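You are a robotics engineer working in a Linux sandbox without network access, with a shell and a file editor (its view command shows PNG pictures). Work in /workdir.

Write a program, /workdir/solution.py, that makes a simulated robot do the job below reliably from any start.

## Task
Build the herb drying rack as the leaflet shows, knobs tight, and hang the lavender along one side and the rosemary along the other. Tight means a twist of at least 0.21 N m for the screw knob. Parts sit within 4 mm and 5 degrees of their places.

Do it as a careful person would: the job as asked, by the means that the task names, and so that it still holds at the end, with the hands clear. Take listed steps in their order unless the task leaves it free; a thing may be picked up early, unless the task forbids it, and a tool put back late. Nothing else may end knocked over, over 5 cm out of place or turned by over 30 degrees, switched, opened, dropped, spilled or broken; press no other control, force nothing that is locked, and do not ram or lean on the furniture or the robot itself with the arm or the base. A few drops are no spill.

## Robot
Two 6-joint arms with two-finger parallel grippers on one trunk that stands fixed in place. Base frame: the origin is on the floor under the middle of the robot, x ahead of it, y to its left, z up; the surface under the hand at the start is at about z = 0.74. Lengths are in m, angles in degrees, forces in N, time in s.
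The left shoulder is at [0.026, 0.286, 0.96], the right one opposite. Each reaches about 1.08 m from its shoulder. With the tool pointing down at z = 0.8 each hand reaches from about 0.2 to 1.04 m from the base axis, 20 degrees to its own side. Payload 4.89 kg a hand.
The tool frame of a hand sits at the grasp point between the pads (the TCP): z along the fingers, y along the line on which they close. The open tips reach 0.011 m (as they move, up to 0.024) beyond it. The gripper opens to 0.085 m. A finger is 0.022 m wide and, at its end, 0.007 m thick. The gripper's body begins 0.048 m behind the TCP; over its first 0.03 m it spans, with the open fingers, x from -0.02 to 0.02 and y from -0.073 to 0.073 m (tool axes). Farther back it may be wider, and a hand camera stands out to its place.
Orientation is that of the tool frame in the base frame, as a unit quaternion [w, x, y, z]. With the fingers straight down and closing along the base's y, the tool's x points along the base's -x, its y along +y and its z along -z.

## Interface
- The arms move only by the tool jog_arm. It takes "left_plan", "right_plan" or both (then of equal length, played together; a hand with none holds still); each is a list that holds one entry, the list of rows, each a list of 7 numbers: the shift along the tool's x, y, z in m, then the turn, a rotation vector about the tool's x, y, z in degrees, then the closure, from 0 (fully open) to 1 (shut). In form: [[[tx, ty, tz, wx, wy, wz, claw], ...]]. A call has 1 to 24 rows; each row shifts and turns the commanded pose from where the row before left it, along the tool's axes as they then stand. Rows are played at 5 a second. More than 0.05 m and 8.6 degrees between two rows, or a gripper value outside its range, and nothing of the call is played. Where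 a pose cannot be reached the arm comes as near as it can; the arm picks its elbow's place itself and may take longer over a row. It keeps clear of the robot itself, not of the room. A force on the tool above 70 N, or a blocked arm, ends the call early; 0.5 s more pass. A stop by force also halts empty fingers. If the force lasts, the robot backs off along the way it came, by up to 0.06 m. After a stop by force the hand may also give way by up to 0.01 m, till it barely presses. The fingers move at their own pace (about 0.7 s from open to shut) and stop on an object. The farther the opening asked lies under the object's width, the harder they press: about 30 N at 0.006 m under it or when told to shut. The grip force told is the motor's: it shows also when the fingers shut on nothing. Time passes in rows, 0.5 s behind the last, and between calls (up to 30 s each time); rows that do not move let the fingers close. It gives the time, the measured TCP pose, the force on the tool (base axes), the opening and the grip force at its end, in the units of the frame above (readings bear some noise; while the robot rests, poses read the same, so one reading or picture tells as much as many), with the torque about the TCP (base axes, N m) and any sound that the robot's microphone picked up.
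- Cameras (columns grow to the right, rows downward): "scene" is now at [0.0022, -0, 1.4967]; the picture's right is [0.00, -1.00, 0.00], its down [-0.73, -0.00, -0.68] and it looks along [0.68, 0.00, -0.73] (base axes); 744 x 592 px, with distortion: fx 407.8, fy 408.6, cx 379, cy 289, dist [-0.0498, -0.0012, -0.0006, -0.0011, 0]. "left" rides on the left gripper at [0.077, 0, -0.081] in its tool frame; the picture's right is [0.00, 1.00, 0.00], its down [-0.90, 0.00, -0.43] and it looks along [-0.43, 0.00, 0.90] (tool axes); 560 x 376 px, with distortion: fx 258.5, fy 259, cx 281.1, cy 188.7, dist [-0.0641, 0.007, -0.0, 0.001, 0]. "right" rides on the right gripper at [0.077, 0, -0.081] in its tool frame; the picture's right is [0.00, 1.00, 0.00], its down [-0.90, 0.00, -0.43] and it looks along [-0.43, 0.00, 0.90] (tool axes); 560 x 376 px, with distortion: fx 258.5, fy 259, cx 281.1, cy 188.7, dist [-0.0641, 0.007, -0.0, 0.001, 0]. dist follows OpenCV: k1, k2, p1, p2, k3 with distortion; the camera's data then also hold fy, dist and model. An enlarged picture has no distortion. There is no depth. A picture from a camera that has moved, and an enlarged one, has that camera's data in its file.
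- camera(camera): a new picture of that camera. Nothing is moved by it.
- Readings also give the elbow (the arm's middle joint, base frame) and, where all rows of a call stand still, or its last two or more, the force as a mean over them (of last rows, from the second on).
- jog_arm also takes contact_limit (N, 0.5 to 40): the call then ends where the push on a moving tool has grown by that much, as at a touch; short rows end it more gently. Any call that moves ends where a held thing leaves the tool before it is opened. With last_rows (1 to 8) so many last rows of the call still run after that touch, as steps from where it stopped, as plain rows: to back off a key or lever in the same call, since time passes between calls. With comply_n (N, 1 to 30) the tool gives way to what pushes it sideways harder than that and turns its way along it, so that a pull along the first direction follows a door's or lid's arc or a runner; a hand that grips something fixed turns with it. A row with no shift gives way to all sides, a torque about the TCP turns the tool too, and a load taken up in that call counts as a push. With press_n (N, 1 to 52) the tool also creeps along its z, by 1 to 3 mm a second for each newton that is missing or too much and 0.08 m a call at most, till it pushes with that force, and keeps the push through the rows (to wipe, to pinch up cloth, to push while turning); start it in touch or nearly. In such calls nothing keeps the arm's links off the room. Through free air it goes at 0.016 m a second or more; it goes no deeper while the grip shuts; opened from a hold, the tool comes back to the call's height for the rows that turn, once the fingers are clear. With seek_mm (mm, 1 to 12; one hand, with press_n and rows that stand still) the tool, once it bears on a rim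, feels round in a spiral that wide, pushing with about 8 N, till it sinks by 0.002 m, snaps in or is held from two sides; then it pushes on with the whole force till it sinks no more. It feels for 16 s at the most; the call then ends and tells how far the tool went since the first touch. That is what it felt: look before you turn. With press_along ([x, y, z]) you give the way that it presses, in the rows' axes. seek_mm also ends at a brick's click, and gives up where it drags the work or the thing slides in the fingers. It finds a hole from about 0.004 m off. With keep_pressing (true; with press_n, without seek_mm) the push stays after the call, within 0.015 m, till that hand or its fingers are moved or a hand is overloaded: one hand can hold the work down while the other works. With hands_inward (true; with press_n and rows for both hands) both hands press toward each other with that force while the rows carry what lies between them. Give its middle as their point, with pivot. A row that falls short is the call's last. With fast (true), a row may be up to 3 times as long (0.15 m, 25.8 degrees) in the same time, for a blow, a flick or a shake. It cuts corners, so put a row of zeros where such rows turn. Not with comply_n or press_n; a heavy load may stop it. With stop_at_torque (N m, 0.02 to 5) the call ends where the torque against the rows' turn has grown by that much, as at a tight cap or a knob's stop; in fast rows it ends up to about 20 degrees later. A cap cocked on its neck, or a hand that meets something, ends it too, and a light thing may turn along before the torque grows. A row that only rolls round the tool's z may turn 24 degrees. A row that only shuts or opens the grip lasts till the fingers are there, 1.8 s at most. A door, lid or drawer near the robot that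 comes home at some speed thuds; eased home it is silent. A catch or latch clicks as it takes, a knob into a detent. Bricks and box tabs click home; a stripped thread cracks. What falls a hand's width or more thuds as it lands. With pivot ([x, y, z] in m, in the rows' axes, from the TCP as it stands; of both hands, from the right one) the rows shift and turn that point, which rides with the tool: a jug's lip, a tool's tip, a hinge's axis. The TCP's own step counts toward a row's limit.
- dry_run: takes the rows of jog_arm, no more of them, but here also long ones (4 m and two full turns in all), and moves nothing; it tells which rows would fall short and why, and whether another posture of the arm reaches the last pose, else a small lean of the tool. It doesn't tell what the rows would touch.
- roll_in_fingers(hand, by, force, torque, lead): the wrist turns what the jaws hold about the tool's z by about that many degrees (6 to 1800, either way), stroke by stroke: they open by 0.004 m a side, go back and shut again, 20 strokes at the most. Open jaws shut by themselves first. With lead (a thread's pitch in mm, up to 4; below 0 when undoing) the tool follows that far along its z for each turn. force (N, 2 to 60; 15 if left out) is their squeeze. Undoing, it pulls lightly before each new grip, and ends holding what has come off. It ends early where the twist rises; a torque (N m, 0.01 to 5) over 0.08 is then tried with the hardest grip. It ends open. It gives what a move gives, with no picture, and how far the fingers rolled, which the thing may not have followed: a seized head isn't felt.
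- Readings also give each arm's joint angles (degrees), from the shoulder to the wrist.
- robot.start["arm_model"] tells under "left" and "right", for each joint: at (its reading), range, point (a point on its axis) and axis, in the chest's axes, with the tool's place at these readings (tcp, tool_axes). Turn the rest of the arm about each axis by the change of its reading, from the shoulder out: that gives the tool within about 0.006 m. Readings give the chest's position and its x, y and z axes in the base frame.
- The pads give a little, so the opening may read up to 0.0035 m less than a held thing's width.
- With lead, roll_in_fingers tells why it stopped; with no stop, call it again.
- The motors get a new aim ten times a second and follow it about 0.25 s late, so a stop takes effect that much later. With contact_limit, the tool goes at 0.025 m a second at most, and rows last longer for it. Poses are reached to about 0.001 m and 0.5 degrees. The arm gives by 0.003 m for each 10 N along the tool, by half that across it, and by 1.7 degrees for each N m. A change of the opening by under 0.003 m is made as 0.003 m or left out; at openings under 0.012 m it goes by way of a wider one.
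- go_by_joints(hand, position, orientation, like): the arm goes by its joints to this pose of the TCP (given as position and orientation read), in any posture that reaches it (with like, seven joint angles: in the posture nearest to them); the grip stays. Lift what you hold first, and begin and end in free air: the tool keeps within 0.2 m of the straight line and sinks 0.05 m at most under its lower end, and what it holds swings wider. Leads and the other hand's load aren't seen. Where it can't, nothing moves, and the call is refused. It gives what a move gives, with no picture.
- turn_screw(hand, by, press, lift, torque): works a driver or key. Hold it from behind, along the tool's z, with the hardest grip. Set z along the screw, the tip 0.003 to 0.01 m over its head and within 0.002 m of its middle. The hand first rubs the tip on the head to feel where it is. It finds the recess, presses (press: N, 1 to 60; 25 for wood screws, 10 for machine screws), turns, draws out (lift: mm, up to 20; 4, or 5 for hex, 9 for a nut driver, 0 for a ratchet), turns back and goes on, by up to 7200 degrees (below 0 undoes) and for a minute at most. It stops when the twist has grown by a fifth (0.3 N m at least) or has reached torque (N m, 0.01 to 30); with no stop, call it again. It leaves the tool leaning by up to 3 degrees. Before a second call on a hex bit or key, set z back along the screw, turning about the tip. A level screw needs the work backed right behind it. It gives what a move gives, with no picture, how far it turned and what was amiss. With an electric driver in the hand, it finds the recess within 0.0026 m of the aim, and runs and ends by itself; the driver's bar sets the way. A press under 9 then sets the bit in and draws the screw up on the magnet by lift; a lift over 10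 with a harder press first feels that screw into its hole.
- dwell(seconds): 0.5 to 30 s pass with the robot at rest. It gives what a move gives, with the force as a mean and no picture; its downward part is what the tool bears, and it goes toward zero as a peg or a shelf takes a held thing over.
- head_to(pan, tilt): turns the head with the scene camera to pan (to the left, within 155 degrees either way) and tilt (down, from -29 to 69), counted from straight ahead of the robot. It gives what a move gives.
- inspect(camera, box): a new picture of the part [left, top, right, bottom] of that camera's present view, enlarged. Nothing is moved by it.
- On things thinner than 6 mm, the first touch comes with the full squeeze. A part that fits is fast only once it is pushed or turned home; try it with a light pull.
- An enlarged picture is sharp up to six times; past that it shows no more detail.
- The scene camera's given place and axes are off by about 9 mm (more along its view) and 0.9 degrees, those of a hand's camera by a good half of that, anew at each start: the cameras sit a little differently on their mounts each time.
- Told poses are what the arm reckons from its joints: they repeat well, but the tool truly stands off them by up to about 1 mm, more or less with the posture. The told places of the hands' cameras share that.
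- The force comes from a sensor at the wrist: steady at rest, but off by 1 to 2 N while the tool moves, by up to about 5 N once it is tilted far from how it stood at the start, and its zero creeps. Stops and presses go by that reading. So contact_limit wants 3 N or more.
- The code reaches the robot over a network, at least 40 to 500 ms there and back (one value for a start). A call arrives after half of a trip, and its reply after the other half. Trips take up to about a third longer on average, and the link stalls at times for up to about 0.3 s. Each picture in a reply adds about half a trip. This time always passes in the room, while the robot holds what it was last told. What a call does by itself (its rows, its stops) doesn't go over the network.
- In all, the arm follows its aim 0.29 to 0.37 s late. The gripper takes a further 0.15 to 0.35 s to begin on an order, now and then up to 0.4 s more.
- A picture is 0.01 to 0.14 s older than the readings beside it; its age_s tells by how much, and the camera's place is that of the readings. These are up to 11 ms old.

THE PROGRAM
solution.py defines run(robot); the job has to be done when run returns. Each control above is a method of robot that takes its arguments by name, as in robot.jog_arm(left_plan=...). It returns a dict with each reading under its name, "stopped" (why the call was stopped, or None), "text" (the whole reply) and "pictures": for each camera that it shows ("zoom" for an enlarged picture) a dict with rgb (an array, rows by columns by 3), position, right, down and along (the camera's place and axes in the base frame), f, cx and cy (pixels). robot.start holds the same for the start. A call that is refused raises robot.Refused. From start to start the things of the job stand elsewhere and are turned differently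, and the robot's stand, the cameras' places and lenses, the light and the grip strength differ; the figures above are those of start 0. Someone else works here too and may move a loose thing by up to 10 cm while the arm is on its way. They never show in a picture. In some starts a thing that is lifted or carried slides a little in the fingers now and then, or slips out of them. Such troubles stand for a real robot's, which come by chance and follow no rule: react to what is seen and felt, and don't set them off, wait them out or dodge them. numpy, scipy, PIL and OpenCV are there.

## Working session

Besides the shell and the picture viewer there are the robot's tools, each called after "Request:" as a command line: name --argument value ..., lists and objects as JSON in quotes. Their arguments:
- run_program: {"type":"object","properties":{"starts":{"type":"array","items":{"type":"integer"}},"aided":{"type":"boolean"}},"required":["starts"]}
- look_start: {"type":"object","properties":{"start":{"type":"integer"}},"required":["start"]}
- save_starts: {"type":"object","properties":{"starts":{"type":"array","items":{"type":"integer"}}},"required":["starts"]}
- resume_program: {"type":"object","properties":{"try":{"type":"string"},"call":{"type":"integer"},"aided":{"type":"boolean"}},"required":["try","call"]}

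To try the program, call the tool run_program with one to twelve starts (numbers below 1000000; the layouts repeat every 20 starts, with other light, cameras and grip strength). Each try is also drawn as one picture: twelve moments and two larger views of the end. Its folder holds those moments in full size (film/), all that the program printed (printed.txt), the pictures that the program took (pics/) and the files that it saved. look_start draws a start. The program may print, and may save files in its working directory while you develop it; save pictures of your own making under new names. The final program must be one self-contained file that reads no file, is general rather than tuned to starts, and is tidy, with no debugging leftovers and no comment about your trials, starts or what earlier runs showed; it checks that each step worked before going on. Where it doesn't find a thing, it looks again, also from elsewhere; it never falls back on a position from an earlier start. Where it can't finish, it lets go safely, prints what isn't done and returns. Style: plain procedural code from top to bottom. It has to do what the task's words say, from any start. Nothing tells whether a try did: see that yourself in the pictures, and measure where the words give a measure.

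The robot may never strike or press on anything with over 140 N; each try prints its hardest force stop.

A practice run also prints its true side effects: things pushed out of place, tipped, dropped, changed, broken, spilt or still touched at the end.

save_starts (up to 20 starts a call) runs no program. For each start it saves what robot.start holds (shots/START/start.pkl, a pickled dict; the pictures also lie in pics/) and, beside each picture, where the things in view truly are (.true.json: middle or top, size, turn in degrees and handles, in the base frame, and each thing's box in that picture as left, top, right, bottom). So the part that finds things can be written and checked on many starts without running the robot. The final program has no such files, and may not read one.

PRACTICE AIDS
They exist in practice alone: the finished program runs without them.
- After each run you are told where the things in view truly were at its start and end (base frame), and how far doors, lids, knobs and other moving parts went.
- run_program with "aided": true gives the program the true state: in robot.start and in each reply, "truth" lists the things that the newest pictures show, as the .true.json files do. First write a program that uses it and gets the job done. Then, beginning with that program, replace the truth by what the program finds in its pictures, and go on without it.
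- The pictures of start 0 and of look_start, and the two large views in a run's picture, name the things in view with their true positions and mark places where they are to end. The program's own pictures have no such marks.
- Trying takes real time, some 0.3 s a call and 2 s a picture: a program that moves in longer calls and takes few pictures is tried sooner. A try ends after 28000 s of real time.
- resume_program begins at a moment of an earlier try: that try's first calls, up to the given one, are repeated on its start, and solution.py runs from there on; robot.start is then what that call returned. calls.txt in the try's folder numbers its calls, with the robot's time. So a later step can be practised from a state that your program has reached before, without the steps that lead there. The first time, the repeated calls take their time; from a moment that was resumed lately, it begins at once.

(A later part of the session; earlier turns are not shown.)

```bash
cd /workdir; ls; wc -l src/*.py; cat mk.sh; cat src/a_head.py
```

```text
__pycache__
dev
mk.sh
mont.py
pics
runs
shots
solution.py
src
start0
sub.py
tab.py
   81 src/a_head.py
  227 src/b_motion.py
  339 src/c_vision.py
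  130 src/d_finding.py
  998 src/e_steps.py
   11 src/x_exp.py
   48 src/x_head.py
   41 src/z_debug.py
 1875 total
#!/bin/bash
# mk.sh [extra]: debug build
cd /workdir/src; cat a_head.py b_motion.py c_vision.py d_finding.py e_steps.py z_debug.py ${1:+x_head.py} $1 > ../solution.py; python3 -m py_compile ../solution.py
"""Builds the herb drying rack and hangs the herbs on it.

The left hand builds the rack.  The right hand lifts each bunch by the lower end of its collar, and the left hand
takes it over by the upper end and hangs it.  Parts are found by their colour, then measured by fitting their edges.
Lengths are in m and angles in degrees.  Heights of parts count from the part's own top unless a name says otherwise.
"""
import re

import cv2
import numpy as np
from scipy.optimize import least_squares
from scipy.spatial.transform import Rotation

# The robot.
HANDS = ("left", "right")
OPEN = 0.085
UP = np.array([0.0, 0.0, 1.0])
SHOULDERS = {"left": np.array([0.06, 0.42, 0.96]), "right": np.array([0.06, -0.42, 0.96])}
WRIST, WRIST_REACH, WRIST_YAW, RACK_REACH = 0.24, 0.905, 155, 0.85
CAMERA_PLACE = np.array([0.077, 0.0, -0.0812])
CAMERA_AXES = np.array([[0.0, 1.0, 0.0], [-0.90226, 0.0, -0.4312], [-0.4312, 0.0, 0.90226]])
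MOUNT_SPREADS = [0.004, 0.004, 0.004, 0.4, 0.4, 0.4]
# Balls that cover the gripper's body, the wrist and the camera: x, y, z in the tool's frame, and the radius.
HAND_BALLS = [(0, -0.036, -0.06, 0.028), (0, 0.036, -0.06, 0.028), (0, 0, -0.1, 0.043), (0, 0, -0.15, 0.045),
              (0, 0, -0.2, 0.055), (0, 0, -0.25, 0.07), (0.045, 0, -0.11, 0.035), (0.085, 0, -0.1, 0.035)]

# The table's rough height and the stretch of it that is searched, and the parts.
TABLE, TABLE_LOW, TABLE_HIGH = 0.74, (0.3, -0.65), (1.05, 0.8)
TRAY_FLOOR, LEAFLET_BEHIND_TRAY, LEAFLET_BESIDE_MIDDLE, LEAFLET_SLOPE, LEAFLET_HEIGHT = 0.004, 0.012, -0.03, 0.25, 0.3
BASE_SIZE = (0.310, 0.120, 0.030)
RECESS_AT, RECESS_DEPTH = 0.055, 0.004
SOCKET_AT, SOCKET_DEPTH = 0.126, 0.0235
DISH_SIZE = (0.100, 0.058, 0.018)
POST_SIDE, POST_LENGTH, STUD_LENGTH = 0.022, 0.186, 0.0235
RAIL_SIZE = (0.284, 0.058, 0.012)
SLOTS_AT, POCKET_AT, POCKET_DEPTH = (-0.0615, -0.0135, 0.0345, 0.0825), 0.016, 0.003
KNOB_HEIGHT, BOSS_HEIGHT, BOSS_RADIUS, KNOB_TORQUE, TIGHT_ENOUGH = 0.021, 0.004, 0.008, 0.3, 0.24
COLLAR_RADIUS, COLLAR_LENGTH, NECK_RADIUS, BUNCH_LENGTH = 0.0099, 0.018, 0.0043, 0.143
# The force with which a bunch is held, so that two hands at once do not crush it, and the openings that may be asked
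# for that.  Asked for a wider one, the jaws may overlook the collar and drive on to that opening.
GENTLE_FORCE, GENTLE_OPENINGS, JAW_STIFFNESS = 9.0, (0.0143, 0.0156), 4500
HERBS, LONG = ("lavender", "rosemary"), ("dish", "post", "rail")
# The names of small parts while they lie on their side, and of those that stand on their head.
LYING = {"knob": "lying knob", "lavender": "lavender", "rosemary": "rosemary"}
STANDING, UPTURNED = "standing bunch", "upturned knob"
# The tool's axes in the frame of a lying part that it takes from above.
ACROSS = np.array([[0.0, 0.0, -1.0], [0.0, -1.0, 0.0], [-1.0, 0.0, 0.0]])
# A part that gets this far under its place without a touch has nothing beneath it.
NOT_BORNE = -0.006

# For each kind of part: the middle and the half sizes of its box, and how wide it is between the fingers.
EXTENTS = {"base": ((0, 0, -0.015), (0.155, 0.06, 0.015)), "dish": ((0, 0, -0.009), (0.05, 0.029, 0.009)),
           "post": ((0, 0, -0.081), (0.011, 0.011, 0.105)), "rail": ((0, 0, -0.006), (0.142, 0.029, 0.006)),
           "knob": ((0, 0, -0.0105), (0.014, 0.014, 0.0105)), "lying post": ((0, 0, -0.011), (0.093, 0.011, 0.011)),
           **{herb: ((0, 0, -0.072), (0.016, 0.016, 0.072)) for herb in HERBS}}
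EXTENTS["lying knob"] = EXTENTS[UPTURNED] = EXTENTS["knob"]
WIDTHS = {"dish": 0.058, "post": 0.022, "rail": 0.058, "knob": 0.0275, "lavender": 0.0194, "rosemary": 0.0194,
          "lying post": 0.022, "lying knob": 0.0275, UPTURNED: 2 * BOSS_RADIUS}
# How far the left hand's finger tips reach down each part.
DEPTHS = {"dish": 0.012, "post": 0.035, "rail": 0.0095, "knob": 0.0165, "lavender": 0.0095, "rosemary": 0.0095,
          "lying post": 0.018}

# Colours as hue, width of hue, least strength and least brightness; the cell size of views from above.
COLOURS = {"brown": (-38, 22, 0.12, 25), "wood": (-65, 16, 0.22, 45), "green": (-125, 34, 0.12, 0),
           "purple": (72, 28, 0.2, 0), "blue": (133, 30, 0.12, 0)}
CELL = 0.0025
# The least colour score with which a part counts as seen from close by.
LEAST_SCORES = {"base": 0.1, "dish": 0.26, "post": 0.2, "rail": 0.1, "knob": 0.36, "lavender": 0.26, "rosemary": 0.26,
                "lying post": 0.25, "lying knob": 0.28}

# What is known while the program runs: the robot, its last reply, each hand's aim, the cameras' errors, the parts.
S = {}


class Trouble(Exception):
    """A step did not work out this time."""


class Missing(Exception):
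    """A step cannot be done."""
```

```bash
cd /workdir; cat src/b_motion.py
```

```text
# ---------------------------------------------------------------------------------------------------------- geometry
# A pose is a pair: a place and a matrix of axes.

def turn(vector):
    """The rotation by a rotation vector."""
    return cv2.Rodrigues(np.radians(np.asarray(vector, float)))[0]


def turn_between(a, b):
    """The rotation vector, in the axes a, that turns them into the axes b."""
    return Rotation.from_matrix(a.T @ b).as_rotvec(degrees=True)


def flat(x, y, z, yaw):
    return np.array([x, y, z]), turn([0, 0, yaw])


def down(yaw):
    """Tool axes with the fingers down; at yaw 0 they close along y and the camera is on the robot's side."""
    return turn([0, 0, yaw]) @ np.diag([-1.0, 1.0, -1.0])


def yaw_of(axes):
    return np.degrees(np.arctan2(-axes[0, 1], axes[1, 1]))


def lean_of(axes):
    return np.degrees(np.arccos(min(1.0, abs(axes[2, 2]))))


def fold(angle, period, middle=0.0):
    return (angle - middle + period / 2) % period - period / 2 + middle


def at(pose, points):
    """Points given in a pose's own frame, seen from outside."""
    return np.asarray(points, float) @ pose[1].T + pose[0]


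def within(pose, points):
    return (np.asarray(points, float) - pose[0]) @ pose[1]


def chain(a, b):
    return at(a, b[0]), a[1] @ b[1]


def inverse(pose):
    return -pose[0] @ pose[1], pose[1].T


def nudged(pose, change):
    """The pose shifted along and turned about its own axes."""
    return chain(pose, (change[:3], turn(change[3:6])))


def corners(middle, half):
    return np.asarray(middle) + np.array([[a, b, c] for a in (-1, 1) for b in (-1, 1) for c in (-1, 1)]) * half


def gap(a, b):
    """The level distance between two places."""
    return float(np.hypot(a[0] - b[0], a[1] - b[1]))


# ------------------------------------------------------------------------------------------------------------ motion

def told_tool(hand):
    w, x, y, z = S["reply"][hand + "_orientation"]
    return np.array(S["reply"][hand + "_position"]), Rotation.from_quat([x, y, z, w]).as_matrix()


def tool(hand):
    """The tool's pose, made to agree with the pose of its camera in the newest picture."""
    place, axes = told_tool(hand)
    shift, twist = S["bias"][hand]
    return place + shift, twist @ axes


def opening(hand):
    return S["reply"][hand + "_grip_width"]


def squeeze(hand):
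    return S["reply"][hand + "_gripper_force"]


def push(hand):
    """The force against the finger tips."""
    return -np.array(S["reply"][hand + "_wrist_force"]) @ tool(hand)[1][:, 2]


def tip_reach(width):
    """How far the finger tips reach beyond the tool's point at this opening."""
    return np.sqrt(0.0568 ** 2 - (width / 2 - 0.0055) ** 2) - 0.0324


def tilt_and_yaw(axes):
    """A tool's axes as a tilt about a level axis and a yaw that lies inside the wrist's range."""
    pivot = np.cross(-UP, axes[:, 2])
    tilt = pivot / max(np.linalg.norm(pivot), 1e-9) * np.degrees(np.arccos(np.clip(-axes[2, 2], -1, 1)))
    return np.r_[tilt[:2], fold(yaw_of(turn(-tilt) @ axes), 360, -20)]


def poses_between(start, goal, step):
    """Poses along the way from the start to the goal, at most a step apart."""
    first, last = (np.r_[place, tilt_and_yaw(axes)] for place, axes in (start, goal))
    way = last - first
    count = np.ceil(max(np.linalg.norm(way[:3]) / step, np.linalg.norm(way[3:]) / min(7.0, 400 * step), 1))
    return [(np.array([x, y, z]), turn([tilt_x, tilt_y, 0]) @ down(yaw))
            for x, y, z, tilt_x, tilt_y, yaw in np.linspace(first, last, int(count) + 1)[1:]]


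def rows_through(hand, goals, step):
    """Rows from the hand's aim through the goals."""
    poses = [S["aim"][hand]]
    for goal in goals:
        poses += poses_between(poses[-1], goal, step)
    return [[*within(a, b[0]), *turn_between(a[1], b[1])] for a, b in zip(poses, poses[1:])]


def play(plans, **options):
    """Plays rows of six numbers for one hand or both.  Tells whether they ran to their end."""
    count = max(len(rows) for rows in plans.values())
    for first in range(0, count, 24):
        part = {hand: (rows + [[0.0] * 6] * count)[first:min(count, first + 24)] for hand, rows in plans.items()}
        S["reply"] = S["robot"].jog_arm(**options, **{
            hand + "_plan": [[[float(v) for v in row] + [S["claw"][hand]] for row in rows]]
            for hand, rows in part.items()})
        for hand, rows in part.items():
            aim = S["aim"][hand]
            for row in rows:
                aim = nudged(aim, np.array(row))
            error = np.r_[within(aim, tool(hand)[0]), turn_between(aim[1], tool(hand)[1])]
            lost = S["reply"]["stopped"] or "press_n" in options
            S["aim"][hand] = tool(hand) if lost else nudged(aim, 0.25 * error * (np.abs(rows).max() > 0))
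            log_move(hand, options)  #DBG
        if S["reply"]["stopped"]:
            return False
    return True


def set_opening(hand, width):
    S["claw"][hand] = float(np.clip(1 - width / OPEN, 0, 1))


def move(hand, *poses, width=None, step=0.045):
    """Goes through the poses in free air."""
    if width is not None:
        set_opening(hand, width)
    if not play({hand: rows_through(hand, poses, step) + [[0.0] * 6]}):
        S["knocks"] += "force" in S["reply"]["stopped"]
        raise (Trouble if S["knocks"] < 3 else Missing)(f"the {hand} hand was stopped: {S['reply']['stopped']}")
    if np.linalg.norm(tool(hand)[0] - poses[-1][0]) > 0.006:
        raise Trouble(f"the {hand} hand fell short of its goal")


def feel(hand, *poses, limit=4.0, step=0.005):
    """Goes slowly through the poses.  Tells whether it met something on the way."""
    return not play({hand: rows_through(hand, poses, step)}, contact_limit=limit)


def grip(hand, width):
    set_opening(hand, width)
    play({hand: [[0.0] * 6]})
    return opening(hand)


def raised(pose, by):
    return pose[0] + by * UP, pose[1]


def drawn_back(pose, by):
    return pose[0] - by * pose[1][:, 2], pose[1]


def at_height(pose, z):
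    return np.array([pose[0][0], pose[0][1], z]), pose[1]


def reachable(hand, pose):
    return np.linalg.norm(pose[0] - WRIST * pose[1][:, 2] - SHOULDERS[hand]) < WRIST_REACH


def leaned(hand, pose):
    """The pose, leaned outward as far as the arm needs in order to reach it."""
    out = (pose[0] - SHOULDERS[hand]) * [1, 1, 0]
    for angle in range(40):
        axes = turn(angle * np.cross(out, UP) / np.linalg.norm(out)) @ pose[1]
        if reachable(hand, (pose[0], axes)):
            return pose[0], axes
    raise Trouble(f"a place is out of the {hand} arm's reach")


def clearance(pose, width):
    """How far a hand at this pose stays from the leaflet, from the rack and from the space under the rack."""
    balls = np.array(HAND_BALLS + [(0, s * (width / 2 + out), z, radius) for s in (-1, 1) for out, z, radius in (
        (0.002, tip_reach(width) - 0.011, 0.01), (0.012, -0.025, 0.016))])
    places, (tray, half) = at(pose, balls[:, :3]), S["tray"]
    heights = places[:, 2] - S["table"]
    leaflet = tray[0][0] + half[0] + LEAFLET_BEHIND_TRAY + LEAFLET_SLOPE * heights
    beside = places[:, 1] - tray[0][1] - LEAFLET_BESIDE_MIDDLE
    room = [np.max([leaflet - places[:, 0], heights - LEAFLET_HEIGHT, beside], 0)]
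    for (kind, _), part in [*S["placed"].items()] + [(("base", 0), S["base"])] * bool(S["base"]):
        middle, half = EXTENTS[kind]
        local = within(part, places) - middle
        room.append(np.linalg.norm(np.maximum(np.c_[np.abs(local[:, :2]), local[:, 2]] - half, 0), axis=1))
    return (np.array(room) - balls[:, 3]).min()


def travel(hand, goal, height, width=None):
    """Goes up, across at no less than the height over the table, and down to the goal."""
    z = S["table"] + height
    poses = [at_height(pose, z) for pose in (S["aim"][hand], goal) if pose[0][2] < z - 0.002]
    move(hand, *[leaned(hand, pose) for pose in poses + [goal]], width=width)


def park(*hands):
    """Takes the hands up and aside, out of the scene camera's view."""
    plans = {}
    for hand in hands:
        goal = np.array([0.4, 0.5 * np.sign(SHOULDERS[hand][1]), S["table"] + 0.41]), down(0)
        start = at_height(S["aim"][hand], max(S["aim"][hand][0][2], S["table"] + 0.3))
        plans[hand] = rows_through(hand, [leaned(hand, start), goal], 0.045) + [[0.0] * 6]
    play(plans)
```

```bash
cd /workdir; cat src/c_vision.py src/d_finding.py
```

```text
# ---------------------------------------------------------------------------------------------------------- pictures

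def pose_of(shot):
    u, _, vt = np.linalg.svd(np.array([shot["right"], shot["down"], shot["along"]]).T)
    return np.array(shot["position"]), u @ vt


def look(camera, points=None):
    """An undistorted picture, enlarged so that it just shows the points."""
    lens = S["lens"][camera]
    height, width = lens["rgb"].shape[:2]
    box = np.array([0, 0, width, height])
    if points is not None:
        told = S["scene"] if camera == "scene" else chain(tool(camera), (CAMERA_PLACE, CAMERA_AXES.T))
        seen = within(nudged(told, S["error"][camera]), np.reshape(points, (-1, 3)))
        xy = np.clip(seen[:, :2] / np.maximum(seen[:, 2:], 0.02), -1.3, 1.3)
        uv = xy * (1 + lens["dist"][0] * (xy ** 2).sum(1, keepdims=True)) * lens["f"] + [lens["cx"], lens["cy"]]
        size = box[2:] * np.clip(((np.ptp(uv, axis=0) + 8) / box[2:]).max(), 1 / 6, 1)
        corner = np.clip((uv.min(0) + uv.max(0) - size) / 2, 0, box[2:] - size)
        box = np.r_[corner, corner + size]
    reply = S["robot"].inspect(camera=camera, box=[int(round(v)) for v in box])
    log_truth(reply)  #DBG
    shot = reply["pictures"]["zoom"]
    pic = {"camera": camera, "told": pose_of(shot), "rgb": shot["rgb"], "f": shot["f"],
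           "middle": np.array([shot["cx"], shot["cy"]])}
    pic["pose"] = nudged(pic["told"], S["error"][camera])
    if camera == "scene":
        S["scene"] = pic["told"]
    else:
        pic["tool"] = chain(pic["told"], inverse((CAMERA_PLACE, CAMERA_AXES.T)))
        pic["opening"] = opening(camera)
        place, axes = told_tool(camera)
        S["bias"][camera] = pic["tool"][0] - place, pic["tool"][1] @ axes.T
    log_pic(pic)  #DBG
    return pic


def project(pic, points, pose=None):
    seen = within(pose or pic["pose"], points)
    return seen[..., :2] / np.maximum(seen[..., 2:], 1e-3) * pic["f"] + pic["middle"]


def sample(image, uv):
    uv = uv.astype(np.float32)
    return cv2.remap(image, uv[..., 0], uv[..., 1], cv2.INTER_LINEAR, borderMode=cv2.BORDER_REPLICATE)


def covered(pic, bodies):
    """A mask of what lies behind these bodies, each given by points that span it."""
    mask = np.zeros(pic["rgb"].shape[:2], np.uint8)
    for points in bodies:
        cv2.fillConvexPoly(mask, cv2.convexHull(project(pic, points).clip(-5000, 5000).astype(np.int32)), 1)
    return cv2.dilate(mask, np.ones((5, 5)))


def in_view(pic, points, past_fingers=True):
    """Which of the points lie in the picture and are not hidden by the camera's own gripper or by what it holds."""
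    uv = project(pic, points)
    seen = ((uv > 3) & (uv < np.array(pic["rgb"].shape[1::-1]) - 4)).all(-1)
    if "held" in pic:
        seen &= sample(pic["held"], uv[None])[0] == 0
    if "tool" in pic and past_fingers:
        eye, local = within(pic["tool"], pic["pose"][0]), within(pic["tool"], points)
        half, tip = pic["opening"] / 2, tip_reach(pic["opening"])
        slant = (half - 0.0055) / (tip + 0.0324)
        for x in (0.018, 0.011, 0.0, -0.011):
            share = (eye[0] - x) / np.maximum(eye[0] - local[..., 0], 1e-6)
            y = np.abs(eye[1] + share * (local[..., 1] - eye[1])) - half
            back = tip - eye[2] - share * (local[..., 2] - eye[2])
            finger = (x < 0.012) & (back > -0.001) & (y > 0.0005) & (y < 0.009 + 0.4 * back)
            linkage = (back > 0.033) & (y > -0.0005 - slant * (back - 0.036)) & (y < back - 0.008)
            seen &= ~((share < 1) & (finger | linkage))
    return seen


# ------------------------------------------------------------------------------------------------------ edge fitting
# An outline is an array of short strokes, each a pair of points on an edge of the part.

def line(a, b, count, trim=0.1):
    a, b = np.array(a, float), np.array(b, float)
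    points = a + (b - a) * np.linspace(trim, 1 - trim, count)[:, None]
    return np.stack([points, points + (b - a) / np.linalg.norm(b - a) * 1e-4], 1)


def ring(middle, radius, count, first=0.0, last=360.0):
    angles = np.radians(first + (last - first) * (np.arange(count)[:, None] + 0.5) / count + [0, 0.5])
    return middle + radius * np.stack([np.cos(angles), np.sin(angles), 0 * angles], -1)


def frame(middle, half_x, half_y, count_x, count_y, trim=0.1):
    ends = middle + np.array([[-1, -1, 0], [1, -1, 0], [1, 1, 0], [-1, 1, 0], [-1, -1, 0]]) * [half_x, half_y, 0]
    return np.concatenate([line(ends[k], ends[k + 1], (count_x, count_y)[k % 2], trim) for k in range(4)])


def flanks(eye, radius, top, bottom, count):
    """The two lines where an upright cylinder turns out of sight."""
    away = np.arctan2(eye[1], eye[0])
    spread = np.arccos(min(1.0, radius / max(np.hypot(eye[0], eye[1]), 1e-6)))
    feet = [radius * np.array([np.cos(away + s * spread), np.sin(away + s * spread), 0]) for s in (-1, 1)]
    return np.concatenate([line(foot + top * UP, foot + bottom * UP, count) for foot in feet])


def edges_near(pic, strokes, normals, reach):
    """The offsets, in pixels along each stroke's normal, and the strengths of the likeliest edges near it."""
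    if "smooth" not in pic:
        pic["smooth"] = cv2.GaussianBlur(12 * np.sqrt(pic["rgb"].astype(np.float32) + 4), (0, 0), 0.9)
    steps = np.arange(-np.ceil(reach) - 1.5, np.ceil(reach) + 1.6, 0.5)
    across = strokes[:, :1] + normals[:, None] * steps[:, None]
    along = normals[:, None, ::-1] * [1, -1]
    profile = np.mean([sample(pic["smooth"], across + k * along) for k in (-3, -1, 1, 3)], 0)
    slope = np.linalg.norm(profile[:, 2:] - profile[:, :-2], axis=2)
    a, b, c = slope[:, :-2], slope[:, 1:-1], slope[:, 2:]
    strength = ((b > a) & (b >= c) & (b > 1.6)) * b / (b + 5)
    offset = steps[2:-2] + np.clip(0.25 * (a - c) / np.minimum(a - 2 * b + c, -1e-6), -0.5, 0.5)
    likeliest = np.argsort(-strength * np.exp(-(steps[2:-2] / reach) ** 2), axis=1)[:, :10]
    return np.take_along_axis(offset, likeliest, 1), np.take_along_axis(strength, likeliest, 1)


def matches(offsets, strengths, shifts, width=1.0):
    """How well each stroke, once it is shifted, matches each of the edges near it."""
    return strengths / (1 + ((offsets - shifts[..., None]) / (1.5 * width)) ** 2) ** 2


def best_of_many(offsets, strengths, slopes, gain):
    """Scatters guesses widely, then ever more narrowly around the best of them.  Gives the very best."""
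    dice, count = np.random.default_rng(0), slopes.shape[1]
    guesses = np.r_[np.zeros((1, count)), 1.3 * dice.normal(size=(1500, count))]
    offsets, strengths = offsets.astype(np.float32), strengths.astype(np.float32)
    for width in (3.0, 2.2, 1.6, 1.2, 1.0):
        match = matches(offsets, strengths, (guesses @ slopes.T).astype(np.float32), width).max(2)
        best = guesses[np.argsort(0.5 * (guesses ** 2).sum(1) - gain * match.sum(1))[:40]]
        scatter = np.linalg.cholesky(np.linalg.inv(slopes.T @ slopes / len(slopes) / width ** 2 + np.eye(count)))
        guesses = np.r_[best, np.repeat(best, 14, 0) + 0.7 * dice.normal(size=(560, count)) @ scatter.T]
    return best[0]


def fit_edges(pics, model, spreads, past_fingers=True):
    """Finds the numbers, each expected within its spread of zero, that lay a model's outlines on the pictures' edges.

    model(numbers) gives for each picture the outline and the camera's pose.  Gives the numbers, their support (the
    share of the visible strokes that lie on an edge, in the worst picture), and a merit by which fits are compared.
    """
    spreads, numbers = np.array(spreads, float), np.zeros(len(spreads))
    for wide in (True, False, False):
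        found, models = [], [model((numbers + step) * spreads) for step in np.r_[[0 * numbers], np.eye(len(numbers)) / 50]]
        for pic, shapes in zip(pics, zip(*models)):
            (outline, pose), (uv, *moved) = shapes[0], [project(pic, *shape) for shape in shapes]
            normals = (uv[:, 1] - uv[:, 0])[:, ::-1] * [-1, 1]
            normals /= np.linalg.norm(normals, axis=1, keepdims=True) + 1e-12
            slopes = 50 * ((np.array(moved) - uv)[:, :, 0] * normals).sum(2).T
            noise = 0.4 + 0.00015 * pic["f"] / np.median(np.linalg.norm(outline[:, 0] - pose[0], axis=1))
            reach = np.clip(3 * np.percentile(np.linalg.norm(slopes, axis=1), 90) * wide, 2 + 4 * noise, 90)
            offsets, strengths = edges_near(pic, uv, normals, reach)
            seen = in_view({**pic, "pose": pose}, outline[:, 0], past_fingers)
            found.append((offsets / noise, strengths * seen[:, None], slopes / noise, seen))
        offsets, strengths, slopes, seen = (np.concatenate(part) for part in zip(*found))
        gain, rows = min(1.0, 40 / max(seen.sum(), 1)), np.arange(len(seen))
        change = best_of_many(offsets, strengths, slopes, 1.5 * gain) if wide else 0 * numbers
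        for _ in range(4):
            match = matches(offsets, strengths, slopes @ change)
            nearest = rows, match.argmax(1)
            weighted = slopes.T * 1.5 * gain * match[nearest]
            change = np.linalg.solve(weighted @ slopes + np.eye(len(numbers)), weighted @ offsets[nearest] - numbers)
        numbers = numbers + change
    on_edge = ((np.abs(offsets - (slopes @ change)[:, None]) < 1.6) & (strengths > 0)).any(1)
    merit = (match[nearest].sum() - 0.3 * seen.sum()) * min(1.0, 40 / len(seen)) * 1.5 - 0.5 * numbers @ numbers
    log_fit(pics, [project(pic, *shape) for pic, shape in zip(pics, model(numbers * spreads))], on_edge, seen)  #DBG
    shares = np.split(on_edge, np.cumsum([len(entry[3]) for entry in found])[:-1])
    return numbers * spreads, min(hit.sum() / max(entry[3].sum(), 12) for hit, entry in zip(shares, found)), merit


def fit_part(pics, outline, starts, spreads):
    """The pose of a part that fits the pictures best, sought near each of the starts, and the share on its edges.

    outline(eye) is the part's outline as seen from a place in its own frame.
    """
    def fit(pose, spreads):
        shapes = [outline(within(pose, pic["pose"][0])) for pic in pics]
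        change, support, merit = fit_edges(
            pics, lambda v: [(at(nudged(pose, v), shape), pic["pose"]) for shape, pic in zip(shapes, pics)], spreads)
        return nudged(pose, change), support, merit

    fits = [fit(start, spreads) for start in starts]
    part, support, merit = max([fits[0][:2] + (fits[0][2] + 1,)] + fits[1:], key=lambda fit: fit[2])
    log_job(pics, outline, starts, spreads, part, support, merit)  #DBG
    return part, support


def around(pose, *steps):
    """The pose nudged by all combinations of the steps, given for each of its six freedoms; the least nudge first."""
    changes = np.stack(np.meshgrid(*steps, *[[0]] * (6 - len(steps))), -1).reshape(-1, 6)
    order = np.linalg.norm(changes * [1, 1, 1, 0.001, 0.001, 0.001], axis=1).argsort()
    return [nudged(pose, change) for change in changes[order]]


def lying(shift, spin):
    """Spreads for a part that rests flat at a known height."""
    return [shift, shift, 0.0003, 0.05, 0.05, spin]


# ---------------------------------------------------------------------------------------------- outlines of the parts

def pad_outline(width):
    half, tip, strokes = width / 2, tip_reach(width), []
    slant = np.array([0.066, tip + 0.081]) / np.hypot(0.066, tip + 0.081)
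    crest_x, crest_z = 0.006 + 0.005 * slant[1], tip - 0.005 + 0.005 * slant[0]
    for inner, rubber, outer in np.outer((-1, 1), half + np.array([0, 0.0015, 0.0065])):
        strokes += [line((-0.006, inner, tip), (0.006, inner, tip), 10),
                    line((-0.011, inner, tip - 0.005), (-0.011, inner, tip - 0.022), 10),
                    line((0.011, outer, tip - 0.005), (0.011, outer, tip - 0.0375), 10),
                    line((0.011, rubber, tip - 0.005), (0.011, rubber, tip - 0.0375), 8),
                    line((crest_x, inner, crest_z), (crest_x, outer, crest_z), 8, 0.2),
                    line((0.011, rubber, tip - 0.0375), (0.011, outer, tip - 0.0375), 5, 0.2)]
    return np.concatenate(strokes)


def box_outline(eye, size, top, foot, rounding, counts):
    """For each side of a box its foot where the side faces the eye, and else its top."""
    half, strokes = np.array(size) / 2, []
    for axis, side in ((0, -1), (0, 1), (1, -1), (1, 1)):
        out, along = side * np.eye(3)[axis], np.eye(3)[1 - axis] * (half[1 - axis] - rounding)
        middle = out * half[axis] + UP * (foot if eye @ out - half[axis] > 0.02 * eye[2] else top)
        strokes.append(line(middle - along, middle + along, counts[axis], 0.03))
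    return np.concatenate(strokes)


def base_outline(eye):
    """The sides, and the sockets and recesses that are still empty."""
    strokes = [box_outline(eye, BASE_SIZE, 0.0, foot, 0.002, (9, 13)) for foot in (0.0, -BASE_SIZE[2])]
    for side in (-1, 1):
        if ("post", side) not in S["placed"]:
            strokes.append(frame((side * SOCKET_AT, 0, 0), 0.0113, 0.0113, 5, 5, 0.15))
        if ("dish", side) not in S["placed"]:
            strokes.append(frame((side * RECESS_AT, 0, 0), 0.0513, 0.0303, 8, 5))
    return np.concatenate(strokes)


def dish_outline(eye):
    return box_outline(eye, DISH_SIZE, -0.0004, 0.004 - DISH_SIZE[2], 0.007, (12, 16))


def post_outline(eye):
    """The top and the two long edges that bound the shaft; the origin is the middle of the wooden top."""
    half = POST_SIDE / 2
    feet = np.array([[-1, -1, 0], [1, -1, 0], [1, 1, 0], [-1, 1, 0]]) * (half - 0.0002)
    bearing = fold(np.degrees(np.arctan2(feet[:, 1] - eye[1], feet[:, 0] - eye[0])), 360,
                   np.degrees(np.arctan2(-eye[1], -eye[0])))
    strokes = [frame((0, 0, -0.0003), half - 0.0002, half - 0.0002, 6, 6, 0.15), stud_outline(eye)]
    if np.hypot(eye[0], eye[1]) > 0.03:
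        strokes += [line(foot, foot - 0.15 * UP, 12, 0.03) for foot in feet[[bearing.argmin(), bearing.argmax()]]]
    return np.concatenate(strokes)


def stud_outline(eye):
    """The tip, and the flanks down to where the rail begins; the origin is that of the post."""
    away = np.degrees(np.arctan2(eye[1], eye[0]))
    return np.concatenate([ring(STUD_LENGTH * UP, 0.002, 6, away + 135, away + 225),
                           ring(STUD_LENGTH * UP, 0.002, 4, away - 60, away + 60),
                           flanks(eye, 0.003, STUD_LENGTH - 0.001, RAIL_SIZE[2] + 0.001, 6)])


def held_post_outline(eye):
    """What the hand's camera, on the post's -x side, sees of it between and below the fingers."""
    half = POST_SIDE / 2 - 0.0002
    strokes = [line((x, -0.009, z), (x, 0.009, z), 12, 0) for x, z in (
        (half, -0.0003), (-half, -0.0003), (-half, 0.0012 - POST_LENGTH))]
    strokes += [line((-half, y, -0.045), (-half, y, 0.01 - POST_LENGTH), 10, 0) for y in (-half, half)]
    return np.concatenate(strokes + [stud_outline(eye), ring(STUD_LENGTH * UP, 0.002, 8)])


def rail_outline(eye):
    """The face that is toward the eye, with the holes and the slots.  Only the top has pockets around the slots."""
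    length, half = RAIL_SIZE[0] / 2, RAIL_SIZE[1] / 2
    notches = [(0.006, 0.0096, -POCKET_DEPTH, 2), (0.011, 0.005, 0, 4)] if eye[2] > 0 else [(0.006, 0.0096, 0, 3)]
    strokes = []
    for s in (-1, 1):
        stops = sorted([-length, length] + [s * x + t for x in SLOTS_AT for t in (-0.006, 0.006)])
        strokes += [line((s * length, -half, 0), (s * length, half, 0), 8), ring((s * SOCKET_AT, 0, 0), 0.00375, 12)]
        strokes += [line((a, s * half, 0), (b, s * half, 0), 6) for a, b in zip(stops[::2], stops[1::2])]
        for x in s * np.array(SLOTS_AT):
            for wide, y, z, count in notches:
                strokes.append(line((x - wide, s * y, z), (x + wide, s * y, z), count, 0.6 / count))
                strokes += [line((x + t, s * y, z), (x + t, s * 0.027, z), 3, 0.2) for t in (-wide, wide)]
    return np.concatenate(strokes) - RAIL_SIZE[2] * UP * (eye[2] <= 0)


def rail_end_outline(side):
    """An outline of just one end of the rail, with the hole for the stud."""
    def outline(eye):
        ends = frame((side * (RAIL_SIZE[0] / 2 - 0.022), 0, 0), 0.022, RAIL_SIZE[1] / 2, 12, 12, 0.04)
        return np.concatenate([ends[side * ends[:, 0, 0] > RAIL_SIZE[0] / 2 - 0.043],
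                               ring((side * SOCKET_AT, 0, 0), 0.00375, 8)])
    return outline


def knob_outline(eye):
    """The edge of the top, and those stretches of the belly and of the foot that face the eye."""
    away, slant = np.degrees(np.arctan2(eye[1], eye[0])), max(np.hypot(eye[0], eye[1]) / abs(eye[2]), 0.1)
    belly, foot = np.degrees(np.arccos([-0.1 / slant, 0.1 / slant]))
    return np.concatenate([ring(-0.0017 * UP, 0.0127, 24), ring(-0.006 * UP, 0.0136, 16, away - belly, away + belly),
                           ring(-0.017 * UP, 0.0132, int(foot / 6), away - foot, away + foot)])


def fallen_knob_outline(eye):
    """Seen from below, the foot and the brass boss with its hole.  From the side, the flanks and the near rims."""
    away, foot = np.degrees(np.arctan2(eye[1], eye[0])), BOSS_HEIGHT - KNOB_HEIGHT
    if -eye[2] > np.hypot(eye[0], eye[1]):
        return np.concatenate([ring(foot * UP, 0.0132, 20), ring(-KNOB_HEIGHT * UP, BOSS_RADIUS, 16),
                               ring(-KNOB_HEIGHT * UP, 0.003, 10)])
    return np.concatenate([flanks(eye, 0.0136, -0.005, foot, 6), flanks(eye, BOSS_RADIUS, foot, -KNOB_HEIGHT, 3),
                           ring(foot * UP, 0.0132, 12, away - 75, away + 75),
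                           ring(-KNOB_HEIGHT * UP, BOSS_RADIUS, 8, away - 70, away + 70),
                           ring(-0.0017 * UP, 0.0127, 12, away - 75, away + 75)])


def lying_post_outline(eye):
    """The shaft, along x; the origin is the middle of the face that is up."""
    return box_outline(eye, (POST_LENGTH, POST_SIDE), 0.0, -POST_SIDE, 0.001, (6, 16))


def collar_outline(eye):
    """The collar's upper half; the origin is the middle of the collar's end, and the herbs lie along -z."""
    away = np.degrees(np.arctan2(eye[1], eye[0]))
    strokes = [ring(0 * UP, COLLAR_RADIUS, 12, away - 75, away + 75)]
    if eye[2] > 0:
        strokes.append(ring(0 * UP, COLLAR_RADIUS, 16, away + 90, away + 270))
    if np.hypot(eye[0], eye[1]) > 0.03:
        strokes.append(flanks(eye, COLLAR_RADIUS, 0, -COLLAR_LENGTH * 0.6, 6))
    return np.concatenate(strokes)


def bunch_outline(eye):
    """The collar and the neck."""
    away, end = np.degrees(np.arctan2(eye[1], eye[0])), -COLLAR_LENGTH
    strokes = [collar_outline(eye), ring(end * UP, COLLAR_RADIUS - 0.0003, 12, away - 75, away + 75),
               flanks(eye, NECK_RADIUS, end - 0.014, end - 0.03, 8)]
    if eye[2] < end:
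        strokes += [ring(end * UP, COLLAR_RADIUS - 0.0003, 5, away + a, away + a + 45) for a in (100, 215)]
    return np.concatenate(strokes)
# ---------------------------------------------------------------------------------------------------- finding by colour

def chroma(rgb):
    """Each pixel's tint as a complex number: how much redder, and how much bluer, than green it is."""
    logs = np.log(cv2.GaussianBlur(rgb.astype(np.float32), (0, 0), 0.8) + 6)
    return logs[..., 0] - logs[..., 1] + 1j * (logs[..., 2] - logs[..., 1])


def grey_point(shot):
    """The tint that the grey table top has in one of the first pictures."""
    pic = {"pose": pose_of(shot), "rgb": shot["rgb"], "f": shot["f"], "middle": np.array([shot["cx"], shot["cy"]])}
    grid = plan_grid((0.45, TABLE_LOW[1]), TABLE_HIGH)[::3, ::3].reshape(-1, 2)
    points = np.c_[grid, np.full(len(grid), TABLE)]
    column, row = project(pic, points[in_view(pic, points)]).astype(int).T
    light = shot["rgb"].max(2)[row, column]
    tint = chroma(shot["rgb"])[row, column][light >= np.median(light)]
    grey = np.median(tint.real) + 1j * np.median(tint.imag)
    for radius in (0.2, 0.12, 0.08):
        grey = tint[np.abs(tint - grey) < radius].mean()
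    return grey


def colour_map(pic, name):
    """How well each pixel matches a colour, from 0 to 1."""
    if name not in pic:
        tint, light = chroma(pic["rgb"]) - S["grey"][pic["camera"]], pic["rgb"].max(2).astype(float)
        if name == "pale":
            match = np.clip((0.22 - np.abs(tint)) / 0.08, 0, 1) * np.clip((light - 40) / 20, 0, 1)
        else:
            hue, width, least, darkest = COLOURS[name]
            match = np.clip(2 - 2 * np.abs(fold(np.angle(tint, deg=True) - hue, 360)) / width, 0, 1)
            match *= np.clip((np.abs(tint) - least) / 0.08, 0, 1) * np.clip((light - darkest) / 15, 0, 1)
        pic[name] = match.astype(np.float32)
    return pic[name]


def plan_grid(low, high):
    return np.stack(np.meshgrid(*(np.arange(a, b, CELL) for a, b in zip(low[:2], high[:2])), indexing="ij"), -1)


def plan_view(pic, colour, grid, z):
    """The colour as seen from straight above, for what lies at the height z.

    What is out of view, or hidden by parts that are in their places, counts a half.
    """
    points = np.dstack([grid, np.full(grid.shape[:2], z)])
    blur = 0.4 * CELL * pic["f"] / max(pic["pose"][0][2] - z, 0.05)
    if colour == "edge":
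        logs = cv2.GaussianBlur(np.log(pic["rgb"].max(2).astype(np.float32) + 10), (0, 0), blur + 0.6)
        slope = np.hypot(*np.gradient(sample(logs, project(pic, points))))
        view = np.clip(cv2.dilate(slope, np.ones((3, 3))) / 0.02 - 1, 0, 1)
    else:
        view = sample(cv2.GaussianBlur(colour_map(pic, colour), (0, 0), blur), project(pic, points))
    rack = covered(pic, [at(pose, corners(*EXTENTS[kind])) for (kind, _), pose in S["placed"].items()])
    return np.where(in_view(pic, points) & (sample(rack, project(pic, points)) == 0), view, 0.5).astype(np.float32)


def patch(half_x, half_y, x=0.0, y=0.0):
    cells = plan_grid((-half_x, -half_y), (half_x, half_y)).reshape(-1, 2)
    return cells - cells.mean(0) + [x, y]


def sides(half_x, half_y, width):
    """Four strips around a rectangle."""
    return [strip for s in (-1, 1) for strip in (patch(half_x, width / 2, 0, s * (half_y + width / 2)),
                                                 patch(width / 2, half_y, s * (half_x + width / 2), 0))]


def pattern(kind):
    """A part's looks, and the yaws to try.

    The looks are layers of (colour, height over the support, weight, points); at a weight under 0 the colour is absent.
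    """
    if kind in ("base", "rail"):
        colour, weight, size = ("brown", -1, BASE_SIZE) if kind == "base" else ("wood", -0.65, RAIL_SIZE)
        x, y, z = np.array(size) / 2
        return ([(colour, z, 1, patch(x / 2, y, s * x / 2)) for s in (-1, 1)]
                + [(colour, z, weight, strip) for strip in sides(x + z / 2, y + z / 2, 0.012)]), range(0, 180, 4)
    if kind == "dish":
        return ([("pale", 0.012, 1, patch(0.046, 0.025)), ("edge", 0.004, -0.4, patch(0.03, 0.01)),
                 ("pale", 0.012, -0.5, np.concatenate(sides(0.053, 0.033, 0.007)))]
                + [("edge", 0.016, 1, strip) for strip in sides(0.048, 0.027, 0.003)]), range(0, 180, 6)
    if kind == "lying post":
        return ([("wood", 0.018, 1, patch(0.042, 0.007, s * 0.045)) for s in (-1, 1)]
                + [("wood", 0.018, -1, strip) for strip in sides(0.1, 0.018, 0.008)]), range(0, 180, 3)
    if kind == "lying knob":
        return [("blue", 0.012, -1, patch(0.009, 0.009)), ("brown", 0.012, 1, patch(0.012, 0.012)),
                ("brown", 0.012, -1, np.concatenate(sides(0.019, 0.019, 0.007)))], [180]
    if kind == "knob":
        return ([("brown", 0.012, 1, patch(0.008, 0.008)), ("wood", 0.012, -1, patch(0.016, 0.016))]
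                + [("brown", 0.012, -1, strip) for strip in sides(0.019, 0.019, 0.007)]), [0]
    if kind == "post":
        return ([("wood", z, 1, patch(0.008, 0.008)) for z in (0.01, 0.07, 0.13, 0.183)]
                + [("wood", z, -1, np.concatenate(sides(h, h, 0.007))) for z, h in ((0, 0.02), (0.186, 0.014))]), [0]
    head, other = ("purple", "green") if kind == "lavender" else ("green", "purple")
    return ([("wood", 0.01, 1, patch(0.008, 0.003, 0.009, s * 0.005)) for s in (-1, 1)]
            + [("wood", 0.01, -1, patch(0.004, 0.008, -0.008)), ("green", 0.01, -1, patch(0.005, 0.003, -0.011)),
               ("pale", 0.011, -1, patch(0.008, 0.002, 0.03)), ("pale", 0.012, -1, patch(0.03, 0.003, 0.07)),
               ("wood", 0.01, -1, np.concatenate([patch(0.012, 0.003, 0.034, s * 0.01) for s in (-1, 1)])),
               (head, 0.014, 1, patch(0.014, 0.008, 0.112)),
               (other, 0.014, -1, patch(0.014, 0.008, 0.112))]), range(0, 360, 4)


def search(pic, kind, low, high, floor):
    """The places between low and high where the picture shows such a part, as (score, x, y, yaw), the best first."""
    layers, yaws = pattern(kind)
    size = int(max(np.linalg.norm(points, axis=1).max() for *_, points in layers) / CELL) + 2
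    grid = plan_grid(np.array(low[:2]) - size * CELL, np.array(high[:2]) + size * CELL)
    views = {(colour, z): plan_view(pic, colour, grid, floor + z) for colour, z, *_ in layers}
    best, best_yaw = np.zeros(grid.shape[:2]), np.zeros(grid.shape[:2])
    for yaw in yaws:
        score = 1.0
        for colour, z, weight, points in layers:
            cells = np.rint(points @ turn([0, 0, yaw])[:2, :2].T / CELL).astype(int)
            first = np.minimum(cells.min(0), 0)
            kernel = np.zeros(np.maximum(cells.max(0), 0) - first + 1, np.float32)
            np.add.at(kernel, tuple((cells - first).T), 1 / len(points))
            share = cv2.filter2D(views[colour, z], -1, kernel, anchor=(int(-first[1]), int(-first[0])))
            score = score * ((weight < 0) + weight * share)
        best_yaw[score > best] = yaw
        best = np.maximum(best, score)
    best, best_yaw, grid = (a[size:-size, size:-size] for a in (best, best_yaw, grid))
    found, apart = [], {"base": 0.1, "rail": 0.1, "dish": 0.05, "post": 0.05, "lying post": 0.05}.get(kind, 0.024)
    while best.max() > 0.1 and len(found) < 10:
        cell = np.unravel_index(best.argmax(), best.shape)
        found.append((best[cell], *grid[cell], best_yaw[cell]))
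        best[np.linalg.norm(grid - grid[cell], axis=2) < apart] = 0
    return found
```

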